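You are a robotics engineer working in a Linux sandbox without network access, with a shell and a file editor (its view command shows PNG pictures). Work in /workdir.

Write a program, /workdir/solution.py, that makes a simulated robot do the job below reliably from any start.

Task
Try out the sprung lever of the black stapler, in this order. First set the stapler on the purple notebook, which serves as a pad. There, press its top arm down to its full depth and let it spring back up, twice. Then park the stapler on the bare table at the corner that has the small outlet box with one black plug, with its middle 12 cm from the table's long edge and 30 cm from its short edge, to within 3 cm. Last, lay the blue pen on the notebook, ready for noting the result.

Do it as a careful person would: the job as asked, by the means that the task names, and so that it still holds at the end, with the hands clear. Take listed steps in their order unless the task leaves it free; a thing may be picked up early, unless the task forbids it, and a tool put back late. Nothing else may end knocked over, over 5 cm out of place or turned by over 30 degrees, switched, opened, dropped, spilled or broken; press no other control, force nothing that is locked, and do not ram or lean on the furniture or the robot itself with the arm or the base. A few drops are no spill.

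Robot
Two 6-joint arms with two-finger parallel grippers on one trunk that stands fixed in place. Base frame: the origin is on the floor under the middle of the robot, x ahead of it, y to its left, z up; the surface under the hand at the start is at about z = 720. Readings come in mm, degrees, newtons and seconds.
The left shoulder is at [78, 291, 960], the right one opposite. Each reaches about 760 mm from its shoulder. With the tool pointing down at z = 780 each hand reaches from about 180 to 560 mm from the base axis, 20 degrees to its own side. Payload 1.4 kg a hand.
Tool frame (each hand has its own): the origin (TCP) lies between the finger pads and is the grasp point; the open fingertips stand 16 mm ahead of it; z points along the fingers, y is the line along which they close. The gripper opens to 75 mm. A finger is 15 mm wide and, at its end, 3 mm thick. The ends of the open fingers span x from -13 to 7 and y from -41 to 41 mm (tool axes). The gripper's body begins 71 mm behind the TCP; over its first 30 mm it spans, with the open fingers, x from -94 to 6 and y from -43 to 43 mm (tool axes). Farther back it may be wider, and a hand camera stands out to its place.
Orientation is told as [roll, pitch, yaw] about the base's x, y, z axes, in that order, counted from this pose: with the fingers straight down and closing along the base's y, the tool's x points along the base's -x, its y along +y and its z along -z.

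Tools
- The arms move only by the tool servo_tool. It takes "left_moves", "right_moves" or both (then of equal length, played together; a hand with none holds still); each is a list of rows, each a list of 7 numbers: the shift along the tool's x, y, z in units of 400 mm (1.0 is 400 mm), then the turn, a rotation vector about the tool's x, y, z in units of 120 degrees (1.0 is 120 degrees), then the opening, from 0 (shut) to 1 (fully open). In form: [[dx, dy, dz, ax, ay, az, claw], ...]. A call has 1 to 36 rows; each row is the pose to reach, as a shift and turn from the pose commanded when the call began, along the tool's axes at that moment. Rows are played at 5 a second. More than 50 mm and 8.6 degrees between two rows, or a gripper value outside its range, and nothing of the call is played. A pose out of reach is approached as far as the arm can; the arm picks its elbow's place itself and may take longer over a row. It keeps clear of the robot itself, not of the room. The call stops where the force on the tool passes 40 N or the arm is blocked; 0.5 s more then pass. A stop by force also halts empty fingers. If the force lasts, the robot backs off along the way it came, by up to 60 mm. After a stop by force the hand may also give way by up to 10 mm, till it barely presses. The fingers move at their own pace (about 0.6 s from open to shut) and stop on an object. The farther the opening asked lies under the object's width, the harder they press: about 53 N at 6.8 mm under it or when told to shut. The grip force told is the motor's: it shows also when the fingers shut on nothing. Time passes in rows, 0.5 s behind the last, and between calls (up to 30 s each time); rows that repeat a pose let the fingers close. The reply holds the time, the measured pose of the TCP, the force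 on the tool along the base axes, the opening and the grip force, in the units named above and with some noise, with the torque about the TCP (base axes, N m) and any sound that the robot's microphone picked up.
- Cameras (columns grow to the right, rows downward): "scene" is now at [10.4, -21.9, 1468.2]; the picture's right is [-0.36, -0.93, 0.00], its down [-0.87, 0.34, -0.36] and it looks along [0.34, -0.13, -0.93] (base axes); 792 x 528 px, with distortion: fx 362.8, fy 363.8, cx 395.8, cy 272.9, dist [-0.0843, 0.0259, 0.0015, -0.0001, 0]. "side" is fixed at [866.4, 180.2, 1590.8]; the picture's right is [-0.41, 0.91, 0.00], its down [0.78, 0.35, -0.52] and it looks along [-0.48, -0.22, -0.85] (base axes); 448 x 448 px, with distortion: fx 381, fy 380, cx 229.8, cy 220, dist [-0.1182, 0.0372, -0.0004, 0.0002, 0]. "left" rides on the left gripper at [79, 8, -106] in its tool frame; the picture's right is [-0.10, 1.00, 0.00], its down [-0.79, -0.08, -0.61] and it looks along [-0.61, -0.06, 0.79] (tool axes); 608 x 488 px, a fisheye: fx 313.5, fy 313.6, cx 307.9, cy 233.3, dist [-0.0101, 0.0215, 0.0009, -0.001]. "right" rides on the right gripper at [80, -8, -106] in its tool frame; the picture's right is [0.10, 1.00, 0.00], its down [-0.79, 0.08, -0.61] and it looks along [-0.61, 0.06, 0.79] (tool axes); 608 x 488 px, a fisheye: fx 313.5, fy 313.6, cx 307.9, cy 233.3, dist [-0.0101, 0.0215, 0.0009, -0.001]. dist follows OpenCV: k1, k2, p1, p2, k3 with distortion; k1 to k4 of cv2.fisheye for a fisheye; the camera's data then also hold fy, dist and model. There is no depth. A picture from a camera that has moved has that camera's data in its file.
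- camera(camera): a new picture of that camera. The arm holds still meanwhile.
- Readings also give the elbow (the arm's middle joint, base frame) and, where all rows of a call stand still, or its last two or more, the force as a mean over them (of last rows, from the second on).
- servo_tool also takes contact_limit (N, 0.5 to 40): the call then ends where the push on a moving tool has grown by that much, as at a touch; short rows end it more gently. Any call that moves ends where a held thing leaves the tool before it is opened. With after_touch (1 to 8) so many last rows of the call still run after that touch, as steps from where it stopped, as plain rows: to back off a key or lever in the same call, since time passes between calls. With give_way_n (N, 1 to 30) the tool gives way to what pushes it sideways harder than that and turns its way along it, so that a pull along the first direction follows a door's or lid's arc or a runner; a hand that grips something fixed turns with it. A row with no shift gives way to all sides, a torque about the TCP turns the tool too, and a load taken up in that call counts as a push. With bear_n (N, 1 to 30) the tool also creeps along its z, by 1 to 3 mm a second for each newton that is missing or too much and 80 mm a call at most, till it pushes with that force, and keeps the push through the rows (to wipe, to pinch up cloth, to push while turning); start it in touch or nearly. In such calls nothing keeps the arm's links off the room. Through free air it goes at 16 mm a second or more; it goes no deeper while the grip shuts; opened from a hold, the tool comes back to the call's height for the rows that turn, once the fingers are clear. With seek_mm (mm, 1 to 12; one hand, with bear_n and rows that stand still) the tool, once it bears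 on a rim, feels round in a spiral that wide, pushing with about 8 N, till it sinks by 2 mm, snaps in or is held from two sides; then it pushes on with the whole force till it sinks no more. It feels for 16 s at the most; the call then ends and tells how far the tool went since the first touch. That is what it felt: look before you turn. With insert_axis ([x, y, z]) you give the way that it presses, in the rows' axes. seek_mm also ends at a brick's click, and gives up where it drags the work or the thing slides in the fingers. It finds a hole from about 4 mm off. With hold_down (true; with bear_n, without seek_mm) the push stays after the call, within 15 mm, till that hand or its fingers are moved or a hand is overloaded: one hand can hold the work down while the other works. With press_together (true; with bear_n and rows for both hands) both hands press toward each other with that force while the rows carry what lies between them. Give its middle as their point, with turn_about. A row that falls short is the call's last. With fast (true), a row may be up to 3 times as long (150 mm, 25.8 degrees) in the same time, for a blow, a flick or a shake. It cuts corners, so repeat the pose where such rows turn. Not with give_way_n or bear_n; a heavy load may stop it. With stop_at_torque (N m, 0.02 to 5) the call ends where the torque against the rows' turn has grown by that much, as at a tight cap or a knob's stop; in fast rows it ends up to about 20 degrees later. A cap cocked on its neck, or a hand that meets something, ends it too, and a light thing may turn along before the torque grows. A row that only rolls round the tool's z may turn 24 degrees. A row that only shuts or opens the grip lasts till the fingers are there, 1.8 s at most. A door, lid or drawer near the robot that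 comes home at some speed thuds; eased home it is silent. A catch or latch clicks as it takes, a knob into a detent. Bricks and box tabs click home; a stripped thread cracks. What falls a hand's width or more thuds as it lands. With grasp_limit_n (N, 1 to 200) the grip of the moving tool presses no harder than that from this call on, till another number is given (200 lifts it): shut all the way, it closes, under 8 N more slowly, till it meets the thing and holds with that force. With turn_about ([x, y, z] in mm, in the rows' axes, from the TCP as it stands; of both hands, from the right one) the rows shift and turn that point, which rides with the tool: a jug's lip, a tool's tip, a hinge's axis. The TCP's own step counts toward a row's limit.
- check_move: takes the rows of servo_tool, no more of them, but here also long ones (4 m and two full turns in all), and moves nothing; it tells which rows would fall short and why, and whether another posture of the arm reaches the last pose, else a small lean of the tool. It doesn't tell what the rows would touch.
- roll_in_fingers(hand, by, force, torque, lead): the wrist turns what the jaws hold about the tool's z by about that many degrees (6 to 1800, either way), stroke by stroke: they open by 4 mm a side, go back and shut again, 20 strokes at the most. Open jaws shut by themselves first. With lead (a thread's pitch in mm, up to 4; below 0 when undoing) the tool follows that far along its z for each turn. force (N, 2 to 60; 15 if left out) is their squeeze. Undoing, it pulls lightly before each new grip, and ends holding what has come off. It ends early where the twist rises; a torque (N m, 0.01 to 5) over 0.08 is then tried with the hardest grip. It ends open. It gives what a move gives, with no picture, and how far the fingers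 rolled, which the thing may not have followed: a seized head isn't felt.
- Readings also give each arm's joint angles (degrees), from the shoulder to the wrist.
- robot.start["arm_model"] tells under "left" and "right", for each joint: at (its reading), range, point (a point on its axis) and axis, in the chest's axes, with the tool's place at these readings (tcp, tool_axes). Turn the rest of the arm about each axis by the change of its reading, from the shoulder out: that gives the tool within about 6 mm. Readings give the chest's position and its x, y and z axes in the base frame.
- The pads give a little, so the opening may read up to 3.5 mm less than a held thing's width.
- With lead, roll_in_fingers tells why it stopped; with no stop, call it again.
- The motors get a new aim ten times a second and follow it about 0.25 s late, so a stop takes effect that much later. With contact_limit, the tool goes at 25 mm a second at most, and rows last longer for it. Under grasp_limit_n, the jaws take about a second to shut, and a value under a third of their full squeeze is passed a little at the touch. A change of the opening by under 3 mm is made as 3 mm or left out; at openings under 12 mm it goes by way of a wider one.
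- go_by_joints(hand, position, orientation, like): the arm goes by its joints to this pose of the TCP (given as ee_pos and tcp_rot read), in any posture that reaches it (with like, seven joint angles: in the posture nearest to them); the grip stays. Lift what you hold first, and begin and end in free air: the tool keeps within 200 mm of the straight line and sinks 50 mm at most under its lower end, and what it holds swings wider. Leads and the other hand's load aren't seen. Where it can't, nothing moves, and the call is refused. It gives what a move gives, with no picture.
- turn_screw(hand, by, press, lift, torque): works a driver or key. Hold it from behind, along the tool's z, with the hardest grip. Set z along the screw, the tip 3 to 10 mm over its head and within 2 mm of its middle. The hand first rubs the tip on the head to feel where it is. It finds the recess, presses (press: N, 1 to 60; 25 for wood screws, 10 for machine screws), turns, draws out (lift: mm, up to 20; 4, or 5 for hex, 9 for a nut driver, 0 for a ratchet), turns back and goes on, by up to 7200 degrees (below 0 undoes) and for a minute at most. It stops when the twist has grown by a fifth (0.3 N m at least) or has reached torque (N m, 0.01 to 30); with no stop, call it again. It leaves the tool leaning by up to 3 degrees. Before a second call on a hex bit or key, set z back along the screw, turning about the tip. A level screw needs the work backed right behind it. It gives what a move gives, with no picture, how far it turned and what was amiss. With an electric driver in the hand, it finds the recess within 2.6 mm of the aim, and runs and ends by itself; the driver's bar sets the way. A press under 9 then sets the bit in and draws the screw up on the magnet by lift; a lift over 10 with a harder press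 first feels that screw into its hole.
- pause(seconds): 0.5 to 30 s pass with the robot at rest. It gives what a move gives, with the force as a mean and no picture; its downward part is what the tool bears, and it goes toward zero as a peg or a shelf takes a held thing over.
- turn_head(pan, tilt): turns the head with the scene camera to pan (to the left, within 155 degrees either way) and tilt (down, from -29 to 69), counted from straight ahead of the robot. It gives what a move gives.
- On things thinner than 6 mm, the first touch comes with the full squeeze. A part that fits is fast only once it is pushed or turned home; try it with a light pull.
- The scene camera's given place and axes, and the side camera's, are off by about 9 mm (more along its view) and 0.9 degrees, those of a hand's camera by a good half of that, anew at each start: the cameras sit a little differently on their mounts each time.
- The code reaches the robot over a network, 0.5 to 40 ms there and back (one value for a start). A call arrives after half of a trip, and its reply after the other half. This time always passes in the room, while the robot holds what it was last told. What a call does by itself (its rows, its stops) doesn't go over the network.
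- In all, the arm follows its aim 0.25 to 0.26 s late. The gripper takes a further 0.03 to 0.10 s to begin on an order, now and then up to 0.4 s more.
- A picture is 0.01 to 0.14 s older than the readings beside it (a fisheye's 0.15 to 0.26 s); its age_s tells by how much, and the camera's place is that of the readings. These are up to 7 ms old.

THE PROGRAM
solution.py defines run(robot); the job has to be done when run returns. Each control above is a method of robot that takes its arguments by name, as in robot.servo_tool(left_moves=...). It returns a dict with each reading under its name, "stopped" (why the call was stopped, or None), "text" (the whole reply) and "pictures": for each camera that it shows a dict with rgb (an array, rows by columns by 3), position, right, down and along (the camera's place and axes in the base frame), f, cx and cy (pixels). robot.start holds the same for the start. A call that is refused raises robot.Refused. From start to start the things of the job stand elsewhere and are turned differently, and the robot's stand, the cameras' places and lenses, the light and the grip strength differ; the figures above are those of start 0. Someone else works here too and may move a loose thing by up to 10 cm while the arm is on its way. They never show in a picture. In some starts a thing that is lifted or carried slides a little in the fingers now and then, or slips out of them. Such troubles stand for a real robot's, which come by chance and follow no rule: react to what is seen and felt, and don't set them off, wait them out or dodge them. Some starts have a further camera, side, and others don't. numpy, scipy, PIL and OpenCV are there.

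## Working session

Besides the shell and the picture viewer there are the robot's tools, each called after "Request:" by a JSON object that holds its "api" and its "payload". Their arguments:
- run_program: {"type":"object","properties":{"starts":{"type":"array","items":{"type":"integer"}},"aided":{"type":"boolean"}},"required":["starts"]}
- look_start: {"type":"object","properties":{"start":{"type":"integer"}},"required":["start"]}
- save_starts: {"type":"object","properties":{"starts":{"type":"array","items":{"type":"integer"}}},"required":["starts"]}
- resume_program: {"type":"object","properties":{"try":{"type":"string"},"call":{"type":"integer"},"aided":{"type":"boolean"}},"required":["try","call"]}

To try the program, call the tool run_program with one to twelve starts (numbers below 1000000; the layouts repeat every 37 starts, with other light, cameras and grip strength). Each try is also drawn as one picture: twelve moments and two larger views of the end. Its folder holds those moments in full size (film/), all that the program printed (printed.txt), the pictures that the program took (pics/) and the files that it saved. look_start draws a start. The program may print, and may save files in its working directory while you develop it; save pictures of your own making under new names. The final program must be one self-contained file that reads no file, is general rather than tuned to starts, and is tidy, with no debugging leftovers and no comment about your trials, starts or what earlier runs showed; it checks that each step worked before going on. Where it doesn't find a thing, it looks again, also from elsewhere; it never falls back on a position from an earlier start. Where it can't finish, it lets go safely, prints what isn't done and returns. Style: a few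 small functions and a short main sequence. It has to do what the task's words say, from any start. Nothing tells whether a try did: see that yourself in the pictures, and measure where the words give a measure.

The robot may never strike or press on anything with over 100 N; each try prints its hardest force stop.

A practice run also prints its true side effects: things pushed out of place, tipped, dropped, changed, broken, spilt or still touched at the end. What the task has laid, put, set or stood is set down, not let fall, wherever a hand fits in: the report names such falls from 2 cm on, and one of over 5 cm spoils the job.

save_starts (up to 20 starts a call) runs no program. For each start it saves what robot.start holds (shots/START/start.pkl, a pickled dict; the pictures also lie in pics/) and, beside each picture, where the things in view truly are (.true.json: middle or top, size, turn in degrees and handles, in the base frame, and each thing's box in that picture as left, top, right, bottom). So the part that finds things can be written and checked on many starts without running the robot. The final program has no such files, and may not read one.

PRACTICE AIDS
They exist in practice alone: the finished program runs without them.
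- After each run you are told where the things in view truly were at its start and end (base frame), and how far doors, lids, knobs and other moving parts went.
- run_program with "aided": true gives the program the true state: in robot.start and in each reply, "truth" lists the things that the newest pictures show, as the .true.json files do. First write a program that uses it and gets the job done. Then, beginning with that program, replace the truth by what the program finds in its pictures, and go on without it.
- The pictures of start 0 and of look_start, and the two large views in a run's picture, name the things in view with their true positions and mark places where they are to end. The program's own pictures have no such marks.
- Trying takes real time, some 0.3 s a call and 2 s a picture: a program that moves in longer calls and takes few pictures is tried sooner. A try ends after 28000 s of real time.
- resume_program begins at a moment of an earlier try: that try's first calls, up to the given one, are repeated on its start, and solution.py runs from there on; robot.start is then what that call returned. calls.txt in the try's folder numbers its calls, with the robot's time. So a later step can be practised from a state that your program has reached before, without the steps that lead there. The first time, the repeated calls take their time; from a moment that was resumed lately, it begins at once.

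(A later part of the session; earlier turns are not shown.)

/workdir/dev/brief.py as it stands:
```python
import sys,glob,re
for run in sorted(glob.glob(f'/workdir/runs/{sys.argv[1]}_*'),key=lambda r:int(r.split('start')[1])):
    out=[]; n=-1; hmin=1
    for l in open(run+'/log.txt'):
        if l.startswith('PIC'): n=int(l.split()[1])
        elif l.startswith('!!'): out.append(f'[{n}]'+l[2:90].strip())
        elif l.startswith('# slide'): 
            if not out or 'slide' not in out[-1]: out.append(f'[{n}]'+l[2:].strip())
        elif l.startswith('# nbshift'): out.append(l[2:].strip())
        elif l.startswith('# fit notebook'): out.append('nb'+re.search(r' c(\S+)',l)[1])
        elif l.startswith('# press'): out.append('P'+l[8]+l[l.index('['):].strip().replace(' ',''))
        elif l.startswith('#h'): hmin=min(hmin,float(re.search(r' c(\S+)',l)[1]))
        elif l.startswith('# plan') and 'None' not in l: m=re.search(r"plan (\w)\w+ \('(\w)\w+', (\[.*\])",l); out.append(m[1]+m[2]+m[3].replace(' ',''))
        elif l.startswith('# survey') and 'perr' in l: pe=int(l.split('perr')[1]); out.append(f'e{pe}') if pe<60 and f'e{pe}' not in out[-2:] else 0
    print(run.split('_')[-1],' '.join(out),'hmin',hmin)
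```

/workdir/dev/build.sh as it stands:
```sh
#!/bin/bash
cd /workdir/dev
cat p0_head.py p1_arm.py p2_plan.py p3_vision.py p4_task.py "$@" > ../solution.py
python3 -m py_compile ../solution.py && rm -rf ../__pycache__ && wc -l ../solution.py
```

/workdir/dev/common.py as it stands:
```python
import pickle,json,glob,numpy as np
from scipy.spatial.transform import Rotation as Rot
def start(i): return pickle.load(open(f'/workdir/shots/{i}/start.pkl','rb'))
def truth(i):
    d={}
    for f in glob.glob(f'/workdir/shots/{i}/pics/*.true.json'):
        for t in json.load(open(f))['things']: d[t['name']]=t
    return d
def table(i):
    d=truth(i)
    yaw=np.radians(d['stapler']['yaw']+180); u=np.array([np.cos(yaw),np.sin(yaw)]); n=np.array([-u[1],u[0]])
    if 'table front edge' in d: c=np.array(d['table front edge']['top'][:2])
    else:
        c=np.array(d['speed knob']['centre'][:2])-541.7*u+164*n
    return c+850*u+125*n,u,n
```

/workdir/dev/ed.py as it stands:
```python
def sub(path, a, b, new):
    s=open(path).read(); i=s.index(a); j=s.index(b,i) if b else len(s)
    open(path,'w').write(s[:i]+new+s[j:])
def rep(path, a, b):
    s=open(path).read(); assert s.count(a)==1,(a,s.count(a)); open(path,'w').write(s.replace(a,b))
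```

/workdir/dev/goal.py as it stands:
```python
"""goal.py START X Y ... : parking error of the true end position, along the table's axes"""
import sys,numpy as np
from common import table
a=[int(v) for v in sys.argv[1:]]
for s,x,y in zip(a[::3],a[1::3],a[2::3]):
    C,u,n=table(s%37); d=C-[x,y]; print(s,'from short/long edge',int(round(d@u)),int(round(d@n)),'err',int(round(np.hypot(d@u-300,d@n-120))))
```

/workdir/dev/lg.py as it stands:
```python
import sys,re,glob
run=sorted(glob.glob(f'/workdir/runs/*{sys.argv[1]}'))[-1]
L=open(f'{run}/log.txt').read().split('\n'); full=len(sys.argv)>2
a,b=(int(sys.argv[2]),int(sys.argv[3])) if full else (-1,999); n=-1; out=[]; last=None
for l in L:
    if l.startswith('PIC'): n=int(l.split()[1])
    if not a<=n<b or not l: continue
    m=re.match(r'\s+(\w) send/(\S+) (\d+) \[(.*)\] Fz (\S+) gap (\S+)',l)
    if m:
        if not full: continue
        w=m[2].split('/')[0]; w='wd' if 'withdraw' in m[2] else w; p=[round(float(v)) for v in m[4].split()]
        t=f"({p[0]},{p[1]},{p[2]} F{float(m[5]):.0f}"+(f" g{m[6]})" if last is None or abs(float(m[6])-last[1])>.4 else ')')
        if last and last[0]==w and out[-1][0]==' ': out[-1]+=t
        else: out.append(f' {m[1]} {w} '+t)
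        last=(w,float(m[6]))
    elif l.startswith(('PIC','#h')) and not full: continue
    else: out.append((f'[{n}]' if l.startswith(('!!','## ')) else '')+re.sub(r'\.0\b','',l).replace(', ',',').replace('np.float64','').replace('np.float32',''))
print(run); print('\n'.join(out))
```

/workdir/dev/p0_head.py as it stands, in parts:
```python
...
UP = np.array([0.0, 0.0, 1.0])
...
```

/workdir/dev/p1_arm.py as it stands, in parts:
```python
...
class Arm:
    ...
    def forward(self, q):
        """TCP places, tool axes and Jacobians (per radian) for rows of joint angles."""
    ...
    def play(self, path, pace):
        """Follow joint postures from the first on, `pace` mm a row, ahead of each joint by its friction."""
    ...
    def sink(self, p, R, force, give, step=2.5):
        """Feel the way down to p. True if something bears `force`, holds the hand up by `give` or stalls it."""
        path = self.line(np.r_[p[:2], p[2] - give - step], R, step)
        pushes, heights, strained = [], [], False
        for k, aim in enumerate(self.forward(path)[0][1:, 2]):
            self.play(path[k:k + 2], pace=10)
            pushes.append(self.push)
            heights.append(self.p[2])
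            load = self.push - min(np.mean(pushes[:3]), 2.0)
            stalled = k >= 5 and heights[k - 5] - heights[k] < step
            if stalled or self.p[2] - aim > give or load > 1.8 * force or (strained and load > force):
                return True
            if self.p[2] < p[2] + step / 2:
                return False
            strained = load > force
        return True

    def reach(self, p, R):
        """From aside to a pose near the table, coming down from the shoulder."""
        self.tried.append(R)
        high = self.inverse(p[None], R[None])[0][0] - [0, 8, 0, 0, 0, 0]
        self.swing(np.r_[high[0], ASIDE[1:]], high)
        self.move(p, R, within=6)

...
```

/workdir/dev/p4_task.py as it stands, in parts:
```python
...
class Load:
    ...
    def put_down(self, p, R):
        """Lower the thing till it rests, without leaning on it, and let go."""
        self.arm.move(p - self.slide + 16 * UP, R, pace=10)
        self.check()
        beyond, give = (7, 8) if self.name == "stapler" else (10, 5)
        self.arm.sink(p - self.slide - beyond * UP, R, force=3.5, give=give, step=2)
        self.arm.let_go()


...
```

Request:
{"api": "run_program", "payload": {"starts": [17,21,22,24]}}

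```text
start 17: the program ran to its end; ended at 261 s after 192 calls; force stops 0; side effects: none; picture: runs/021_start17/film.png
truly, at the start (base frame, mm): stapler middle [471.0, -3.0, 736.0], turned -135.0 degrees; notebook middle [298.0, -173.0, 726.0], turned -46.0 degrees; stapler arm middle [470.0, -4.0, 761.0], turned to -0.0 degrees (shut 0.0, open 9.0); table front edge top [95.0, -392.0, 720.0], turned -135.0 degrees; pen middle [569.0, 151.0, 725.0], turned -22.0 degrees; printed wheel middle [509.0, -229.0, 760.0], turned to 0.0 degrees (shut 0.0, open 360.0); test probe middle [420.0, -293.0, 726.0], turned -135.0 degrees; motor test rig middle [560.0, -178.0, 751.0], turned -135.0 degrees; speed knob middle [595.0, -125.0, 752.0], turned to 0.0 degrees (shut 0.0, open 270.0); direction switch middle [611.0, -151.0, 756.0], turned to -0.0 degrees (shut -25.0, open 25.0); USB plug middle [601.0, -244.0, 752.0], turned -141.0 degrees
truly, at the end (base frame, mm): stapler middle [478.0, 7.0, 736.0], turned -130.0 degrees; notebook middle [298.0, -174.0, 726.0], turned -47.0 degrees; stapler arm middle [477.0, 6.0, 761.0], turned to -0.0 degrees (shut 0.0, open 9.0); table front edge top [95.0, -392.0, 720.0], turned -135.0 degrees; pen middle [303.0, -170.0, 737.0], turned -107.0 degrees; long link middle [302.0, -472.0, 728.0], turned -127.0 degrees; short link middle [175.0, -587.0, 728.0], turned -155.0 degrees; insulated screwdriver middle [149.0, -549.0, 726.0], turned 135.0 degrees; red meter lead middle [371.0, -463.0, 726.0]; space bar middle [429.0, -598.0, 739.0], slid to -0.0 (shut 0.0, open 2.0); enter key middle [338.0, -713.0, 739.0], slid to -0.0 (shut 0.0, open 2.0); laptop middle [423.0, -636.0, 729.0], turned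 -142.0 degrees; laptop lid middle [514.0, -756.0, 847.0], turned to 112.1 degrees (shut 0.0, open 130.0); circuit board middle [57.0, -679.0, 726.0], turned -130.0 degrees; test probe middle [420.0, -293.0, 726.0], turned -135.0 degrees; cross screwdriver middle [106.0, -785.0, 735.0], turned -131.0 degrees
truly, parts that move: stapler arm turns from 0 (shut) to 9 (open) degrees: -0 at the start, -0 to 0.4 on the way, -0 at the end; printed wheel turns from 0 (shut) to 360 (open) degrees: 0 at the start, 0 to 0 on the way, 0 at the end; speed knob turns from 0 (shut) to 270 (open) degrees: 0 at the start, 0 to 0 on the way, 0 at the end; direction switch turns from -25 (shut) to 25 (open) degrees: -0 at the start, -0 to -0 on the way, -0 at the end; space bar slides from 0 (shut) to 2 (open) mm: -0 at the start, -0 to -0 on the way, -0 at the end; enter key slides from 0 (shut) to 2 (open) mm: -0 at the start, -0 to -0 on the way, -0 at the end; laptop lid turns from 0 (shut) to 130 (open) degrees: 112.1 at the start, 112.1 to 112.1 on the way, 112.1 at the end; meter dial turns from 0 (shut) to 270 (open) degrees: 0 at the start, 0 to 0 on the way, 0 at the end
Done.

start 21: the program ran to its end; ended at 279 s after 199 calls; force stops 0; side effects: none; picture: runs/021_start21/film.png
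truly, at the start (base frame, mm): stapler middle [602.0, -11.0, 736.0], turned -135.0 degrees; notebook middle [324.0, -144.0, 726.0], turned 67.0 degrees; stapler arm middle [601.0, -12.0, 761.0], turned to -0.0 degrees (shut 0.0, open 9.0); table front edge top [166.0, -322.0, 720.0], turned -135.0 degrees; pen middle [634.0, 216.0, 725.0], turned -21.0 degrees; test probe middle [491.0, -222.0, 726.0], turned -135.0 degrees; printed wheel middle [580.0, -158.0, 760.0], turned to 0.0 degrees (shut 0.0, open 360.0); long link middle [373.0, -401.0, 728.0], turned -127.0 degrees; motor test rig middle [631.0, -107.0, 751.0], turned -135.0 degrees; red meter lead middle [442.0, -392.0, 726.0]; USB cable middle [590.0, -277.0, 735.0]; speed knob middle [665.0, -54.0, 752.0], turned to 0.0 degrees (shut 0.0, open 270.0); USB plug middle [672.0, -173.0, 752.0], turned -141.0 degrees; insulated screwdriver middle [220.0, -478.0, 726.0], turned 135.0 degrees; black meter lead middle [693.0, -141.0, 732.0]; meter dial middle [633.0, -344.0, 755.0], turned to 0.0 degrees (shut 0.0, open 270.0)
truly, at the end (base frame, mm): stapler middle [541.0, 72.0, 736.0], turned 153.0 degrees; notebook middle [324.0, -144.0, 726.0], turned 67.0 degrees; stapler arm middle [540.0, 72.0, 761.0], turned to -0.0 degrees (shut 0.0, open 9.0); table front edge top [166.0, -322.0, 720.0], turned -135.0 degrees; pen middle [329.0, -135.0, 737.0], turned -27.0 degrees; short link middle [246.0, -516.0, 728.0], turned -155.0 degrees; insulated screwdriver middle [220.0, -478.0, 726.0], turned 135.0 degrees; enter key middle [409.0, -642.0, 739.0], slid to -0.0 (shut 0.0, open 2.0); long link middle [373.0, -401.0, 728.0], turned -127.0 degrees; circuit board middle [127.0, -608.0, 726.0], turned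 -130.0 degrees; space bar middle [500.0, -527.0, 739.0], slid to -0.0 (shut 0.0, open 2.0); red meter lead middle [442.0, -392.0, 726.0]; cross screwdriver middle [177.0, -714.0, 735.0], turned -131.0 degrees; laptop middle [493.0, -565.0, 729.0], turned -142.0 degrees; solder dispenser middle [254.0, -770.0, 729.0], turned 145.0 degrees; laptop lid middle [585.0, -685.0, 847.0], turned to 112.1 degrees (shut 0.0, open 130.0)
truly, parts that move: stapler arm turns from 0 (shut) to 9 (open) degrees: -0 at the start, -0 to 0.9 on the way, -0 at the end; printed wheel turns from 0 (shut) to 360 (open) degrees: 0 at the start, 0 to 0 on the way, 0 at the end; speed knob turns from 0 (shut) to 270 (open) degrees: 0 at the start, 0 to 0 on the way, 0 at the end; meter dial turns from 0 (shut) to 270 (open) degrees: 0 at the start, 0 to 0 on the way, 0 at the end; enter key slides from 0 (shut) to 2 (open) mm: -0 at the start, -0 to -0 on the way, -0 at the end; space bar slides from 0 (shut) to 2 (open) mm: -0 at the start, -0 to -0 on the way, -0 at the end; laptop lid turns from 0 (shut) to 130 (open) degrees: 112.1 at the start, 112.1 to 112.1 on the way, 112.1 at the end; test button slides from 0 (shut) to 2 (open) mm: -0 at the start, -0 to -0 on the way, -0 at the end
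Done.

start 22: the program ran to its end; ended at 316 s after 215 calls; force stops 0; side effects: none; picture: runs/021_start22/film.png
truly, at the start (base frame, mm): stapler middle [476.0, 26.0, 736.0], turned -135.0 degrees; notebook middle [362.0, -164.0, 726.0], turned -37.0 degrees; stapler arm middle [475.0, 25.0, 761.0], turned to -0.0 degrees (shut 0.0, open 9.0); table front edge top [166.0, -392.0, 720.0], turned -135.0 degrees; pen middle [680.0, 224.0, 725.0], turned -55.0 degrees; test probe middle [491.0, -293.0, 726.0], turned -135.0 degrees; printed wheel middle [580.0, -229.0, 760.0], turned to 0.0 degrees (shut 0.0, open 360.0); motor test rig middle [631.0, -178.0, 751.0], turned -135.0 degrees; speed knob middle [665.0, -125.0, 752.0], turned to 0.0 degrees (shut 0.0, open 270.0); USB cable middle [590.0, -347.0, 735.0]; USB plug middle [672.0, -244.0, 752.0], turned -141.0 degrees; long link middle [373.0, -472.0, 728.0], turned -127.0 degrees; red meter lead middle [442.0, -463.0, 726.0]; black meter lead middle [693.0, -212.0, 732.0]; meter dial middle [633.0, -414.0, 755.0], turned to 0.0 degrees (shut 0.0, open 270.0); wire connector middle [743.0, -361.0, 881.0], turned -147.0 degrees
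truly, at the end (base frame, mm): stapler middle [546.0, -8.0, 736.0], turned -134.0 degrees; notebook middle [362.0, -164.0, 726.0], turned -37.0 degrees; stapler arm middle [545.0, -9.0, 761.0], turned to -0.0 degrees (shut 0.0, open 9.0); table front edge top [166.0, -392.0, 720.0], turned -135.0 degrees; pen middle [368.0, -163.0, 737.0], turned -98.0 degrees; insulated screwdriver middle [220.0, -549.0, 726.0], turned 135.0 degrees; short link middle [246.0, -587.0, 728.0], turned -155.0 degrees; long link middle [373.0, -472.0, 728.0], turned -127.0 degrees; red meter lead middle [442.0, -463.0, 726.0]; space bar middle [500.0, -598.0, 739.0], slid to -0.0 (shut 0.0, open 2.0); enter key middle [409.0, -713.0, 739.0], slid to -0.0 (shut 0.0, open 2.0); circuit board middle [127.0, -679.0, 726.0], turned -130.0 degrees; laptop middle [493.0, -636.0, 729.0], turned -142.0 degrees; cross screwdriver middle [177.0, -785.0, 735.0], turned -131.0 degrees; test probe middle [491.0, -293.0, 726.0], turned -135.0 degrees; laptop lid middle [585.0, -756.0, 847.0], turned to 112.1 degrees (shut 0.0, open 130.0)
truly, parts that move: stapler arm turns from 0 (shut) to 9 (open) degrees: -0 at the start, -0 to 0.4 on the way, -0 at the end; printed wheel turns from 0 (shut) to 360 (open) degrees: 0 at the start, 0 to 0 on the way, 0 at the end; speed knob turns from 0 (shut) to 270 (open) degrees: 0 at the start, 0 to 0 on the way, 0 at the end; meter dial turns from 0 (shut) to 270 (open) degrees: 0 at the start, 0 to 0 on the way, 0 at the end; space bar slides from 0 (shut) to 2 (open) mm: -0 at the start, -0 to -0 on the way, -0 at the end; enter key slides from 0 (shut) to 2 (open) mm: -0 at the start, -0 to -0 on the way, -0 at the end; laptop lid turns from 0 (shut) to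 130 (open) degrees: 112.1 at the start, 112.1 to 112.1 on the way, 112.1 at the end; direction switch turns from -25 (shut) to 25 (open) degrees: -0 at the start, -0 to -0 on the way, -0 at the end
Trouble with the step 'lay the pen on the notebook': the pen has moved
Trouble with the step 'lay the pen on the notebook': the fingers did not close on the pen
Done.

start 24: the program ran to its end; ended at 279 s after 208 calls; force stops 0; side effects: none; picture: runs/021_start24/film.png
truly, at the start (base frame, mm): stapler middle [617.0, 42.0, 736.0], turned -135.0 degrees; notebook middle [314.0, -133.0, 726.0], turned 1.0 degrees; stapler arm middle [616.0, 41.0, 761.0], turned to -0.0 degrees (shut 0.0, open 9.0); table front edge top [131.0, -357.0, 720.0], turned -135.0 degrees; pen middle [650.0, 199.0, 725.0], turned 22.0 degrees; test probe middle [456.0, -257.0, 726.0], turned -135.0 degrees; printed wheel middle [545.0, -194.0, 760.0], turned to 0.0 degrees (shut 0.0, open 360.0); motor test rig middle [595.0, -143.0, 751.0], turned -135.0 degrees; speed knob middle [630.0, -90.0, 752.0], turned to 0.0 degrees (shut 0.0, open 270.0); USB cable middle [554.0, -312.0, 735.0]; USB plug middle [637.0, -209.0, 752.0], turned -141.0 degrees; long link middle [337.0, -436.0, 728.0], turned -127.0 degrees; red meter lead middle [406.0, -428.0, 726.0]; black meter lead middle [657.0, -176.0, 732.0]
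truly, at the end (base frame, mm): stapler middle [519.0, 39.0, 736.0], turned -137.0 degrees; notebook middle [314.0, -133.0, 726.0], turned 1.0 degrees; stapler arm middle [518.0, 38.0, 761.0], turned to -0.0 degrees (shut 0.0, open 9.0); table front edge top [131.0, -357.0, 720.0], turned -135.0 degrees; pen middle [327.0, -112.0, 738.0], turned -61.0 degrees; short link middle [210.0, -551.0, 728.0], turned -155.0 degrees; insulated screwdriver middle [185.0, -514.0, 726.0], turned 135.0 degrees; long link middle [337.0, -436.0, 728.0], turned -127.0 degrees; enter key middle [373.0, -678.0, 739.0], slid to -0.0 (shut 0.0, open 2.0); red meter lead middle [406.0, -428.0, 726.0]; space bar middle [464.0, -562.0, 739.0], slid to -0.0 (shut 0.0, open 2.0); laptop middle [458.0, -601.0, 729.0], turned -142.0 degrees; circuit board middle [92.0, -643.0, 726.0], turned -130.0 degrees; laptop lid middle [550.0, -721.0, 847.0], turned to 112.1 degrees (shut 0.0, open 130.0); cross screwdriver middle [141.0, -750.0, 735.0], turned -131.0 degrees; solder dispenser middle [219.0, -806.0, 729.0], turned 145.0 degrees
truly, parts that move: stapler arm turns from 0 (shut) to 9 (open) degrees: -0 at the start, -0 to 1.3 on the way, -0 at the end; printed wheel turns from 0 (shut) to 360 (open) degrees: 0 at the start, 0 to 0 on the way, 0 at the end; speed knob turns from 0 (shut) to 270 (open) degrees: 0 at the start, 0 to 0 on the way, 0 at the end; enter key slides from 0 (shut) to 2 (open) mm: -0 at the start, -0 to -0 on the way, -0 at the end; space bar slides from 0 (shut) to 2 (open) mm: -0 at the start, -0 to -0 on the way, -0 at the end; laptop lid turns from 0 (shut) to 130 (open) degrees: 112.1 at the start, 112.1 to 112.1 on the way, 112.1 at the end; direction switch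 turns from -25 (shut) to 25 (open) degrees: -0 at the start, -0 to -0 on the way, -0 at the end; test button slides from 0 (shut) to 2 (open) mm: -0 at the start, -0 to -0 on the way, -0 at the end
Done.
```

```bash
cd /workdir/dev && python3 brief.py 021; python3 goal.py 17 478 7 21 541 72 22 546 -8 24 519 39; python3 lg.py 021_start22 44 60 | cut -c1-420
```

```text
start17 e7 sr[180,25,0,-5] nb0.37 Pr[0,10,0,0] sr[180,18,0,-18] e7 pl[0,31,0,0] nb0.63 nbshift [ -8.1 -23.1   0. ] e7 hmin 0.46
start21 sr[180,36,0,8] nb0.48 Pr[180,10,0,0] sl[180,25,0,-18] e8 pl[0,31,0,0] nb0.52 e7 hmin 0.49
start22 sr[0,25,0,-5] nb0.40 Pr[0,18,0,0] sr[0,31,0,-5] e9 pl[12,41,7,0] [43]next_look the pen has moved e9 pl[24,41,0,-18] [47]pick_up the fingers did not close on the pen e9 pl[0,41,7,-18] nb0.62 e9 hmin 0.54
start24 sr[0,41,0,-18] nb0.50 Pr[0,18,0,0] sr[0,25,0,-5] e6 pl[-12,36,0,0] nb0.57 e7 hmin 0.58
17 from short/long edge 297 114 err 7
21 from short/long edge 306 112 err 10
22 from short/long edge 310 122 err 10
24 from short/long edge 296 119 err 4
/workdir/runs/021_start22
PIC 44 scene all_views survey
# survey notebook(366,-165,720 y53)[0.94] stapler(551,-8,720 y-138)[0.74,0.32] pen(672,169,720 y-56)[0.55,0.23] park [552.    0.6] bias [ 5.8 -5.2] [0. 0.] [192. 396.] o1 perr 9
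[44]## STEP lay the pen on the notebook presses 2
# plan pen ('left',[24,41,0,-18],'(366,-165,733 y-96)',86)
 l swing (637,203,885 F0 g75.0)
 l move (622,210,807 F1)
PIC 45 left first_look g
# fit pen (678,164,720 y-56)->(675,165,720 y-55) s1141 c0.87 [-1.2 -0.5  6.2]
# fit pen (678,164,720 y124)->(671,193,720 y121) s337 c0.58 [  4.1   1.5 -14.7]
 l move (666,178,767 F1)(662,182,762 F-0)(665,179,771 F-1)
PIC 46 left next_look g
# fit pen (675,165,723 y-55)->(671,166,723 y-55) s2546 c0.88 [-1.5 -0.4  5.3]
 l move (659,181,762 F-1 g49.0)(659,179,768 F-2)
 l sink (662,178,771 F0)(664,178,770 F2)
PIC 47 left next_look g
# fit pen (671,166,725 y-55)->(669,166,725 y-55) s2540 c0.85 [-0.8  0.2  3. ]
 l fingers (664,178,769 F1 g0.0)(664,178,768 F2 g24.0)
[47]!! pick_up the fingers did not close on the pen
 l wd (663,179,845 F-3)(286,528,1004 F-0 g75.0)
PIC 48 scene all_views survey
# survey notebook(366,-165,720 y53)[0.94] stapler(551,-8,720 y-138)[0.74,0.32] pen(672,169,720 y-56)[0.55,0.23] park [552.    0.6] bias [ 2.6 -4. ] [0. 0.] [192. 396.] o1 perr 9
[48]## STEP lay the pen on the notebook presses 2
# plan pen ('left',[0,41,7,-18],'(366,-165,733 y-96)',86)
 l swing (647,222,887 F1)
 l move (635,226,808 F0)
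PIC 49 left first_look g
# fit pen (675,165,720 y-56)->(675,168,720 y-56) s938 c0.84 [-1.3 -1.3  8.2]
# fit pen (675,165,720 y124)->(720,203,720 y128) s-31 c0.00 [-0.4  1.2  2.4]
 l move (667,183,769 F2)(663,183,765 F-2)(663,183,765 F-2)(666,183,769 F-3)
PIC 50 left next_look g
# fit pen (675,168,724 y-56)->(671,168,724 y-56) s1965 c0.85 [-1.9 -1.6  6.6]
 l move (662,184,767 F-3 g37.9)
 l sink (661,183,765 F-0)(662,182,764 F1)(662,182,763 F1)(661,182,760 F2)(660,182,755 F1)(659,182,754 F2)(660,182,753 F2)(659,182,750 F2)(660,182,748 F2)(661,183,747 F2)(660,182,744 F2)(660,182,742 F4)(660,182,742 F3)(661,182,742 F4)
PIC 51 left next_look g
# fit pen (671,168,726 y-56)->(669,169,726 y-56) s1349 c0.78 [-1.4 -1.   2. ]
 l fingers (662,181,743 F4 g8.7)
 l move (661,182,768 F-2)(662,180,774 F-2)
 l carry (639,159,773 F-3)(620,135,829 F-1)(596,112,827 F-1)(577,88,827 F-2)(556,64,828 F-1)(536,41,828 F-1)(514,18,826 F-1)(496,-5,827 F-1)(471,-28,824 F-2)(454,-54,830 F0)(432,-76,823 F-0)(409,-100,782 F2)(389,-123,784 F1)(368,-147,783 F1)
 l move (368,-148,782 F1)
PIC 52 left notebook_shift g
# fit notebook (366,-166,720 y53)->(367,-159,720 y52) s57859 c0.62 [ 1.  -0.8  5. ]
 l move (369,-148,769 F2)
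 l sink (368,-148,767 F2)(368,-148,765 F1)(367,-147,761 F2)(366,-146,758 F1)(367,-146,757 F2)(367,-146,757 F3)(367,-147,757 F3)(368,-148,757 F4)(368,-149,757 F4)
 l fingers (369,-149,758 F1 g32.5)
 l wd (368,-148,841 F-3)(287,526,1000 F-1 g74.5)
PIC 53 scene all_views survey
# survey notebook(366,-165,720 y53)[0.92] stapler(551,-8,720 y-138)[0.74,0.32] pen(371,-161,733 y-98)[0.77,0.23] park [552.    0.6] bias [0. 0.] [0. 0.] [192. 396.] o1 perr 9
[53]## STEP None presses 2
```

```bash
cd /workdir/dev && python3 - <<'E'
from ed import *
sub('p1_arm.py','        pushes, heights, strained','    def reach(','''        aims, pushes, heights, strained = self.forward(path)[0][1:, 2], [], [], False
        for k in range(len(aims)):
            self.play(path[k:k + 2], pace=10)
            pushes.append(self.push)
            heights.append(self.p[2])
            load = self.push - min(np.mean(pushes[:3]), 2.0)
            lag = heights[k] - aims[k] - max(heights[0] - aims[0] - step / 2, 0)
            stalled = k >= 5 and heights[k - 5] - heights[k] < step
            if stalled or lag > give or load > 1.8 * force or (strained and load > force):
                return True
            if heights[k] < p[2] + step / 2:
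                return False
            strained = load > force
        return True

''')
rep('p4_task.py','''        beyond, give = (7, 8) if self.name == "stapler" else (10, 5)
        self.arm.sink(p - self.slide - beyond * UP, R, force=3.5, give=give, step=2)''','''        self.arm.sink(p - self.slide - 14 * UP, R, force=3.5, give=7, step=2)''')
E
./build.sh debug.py
```

```text
1126 ../solution.py
```

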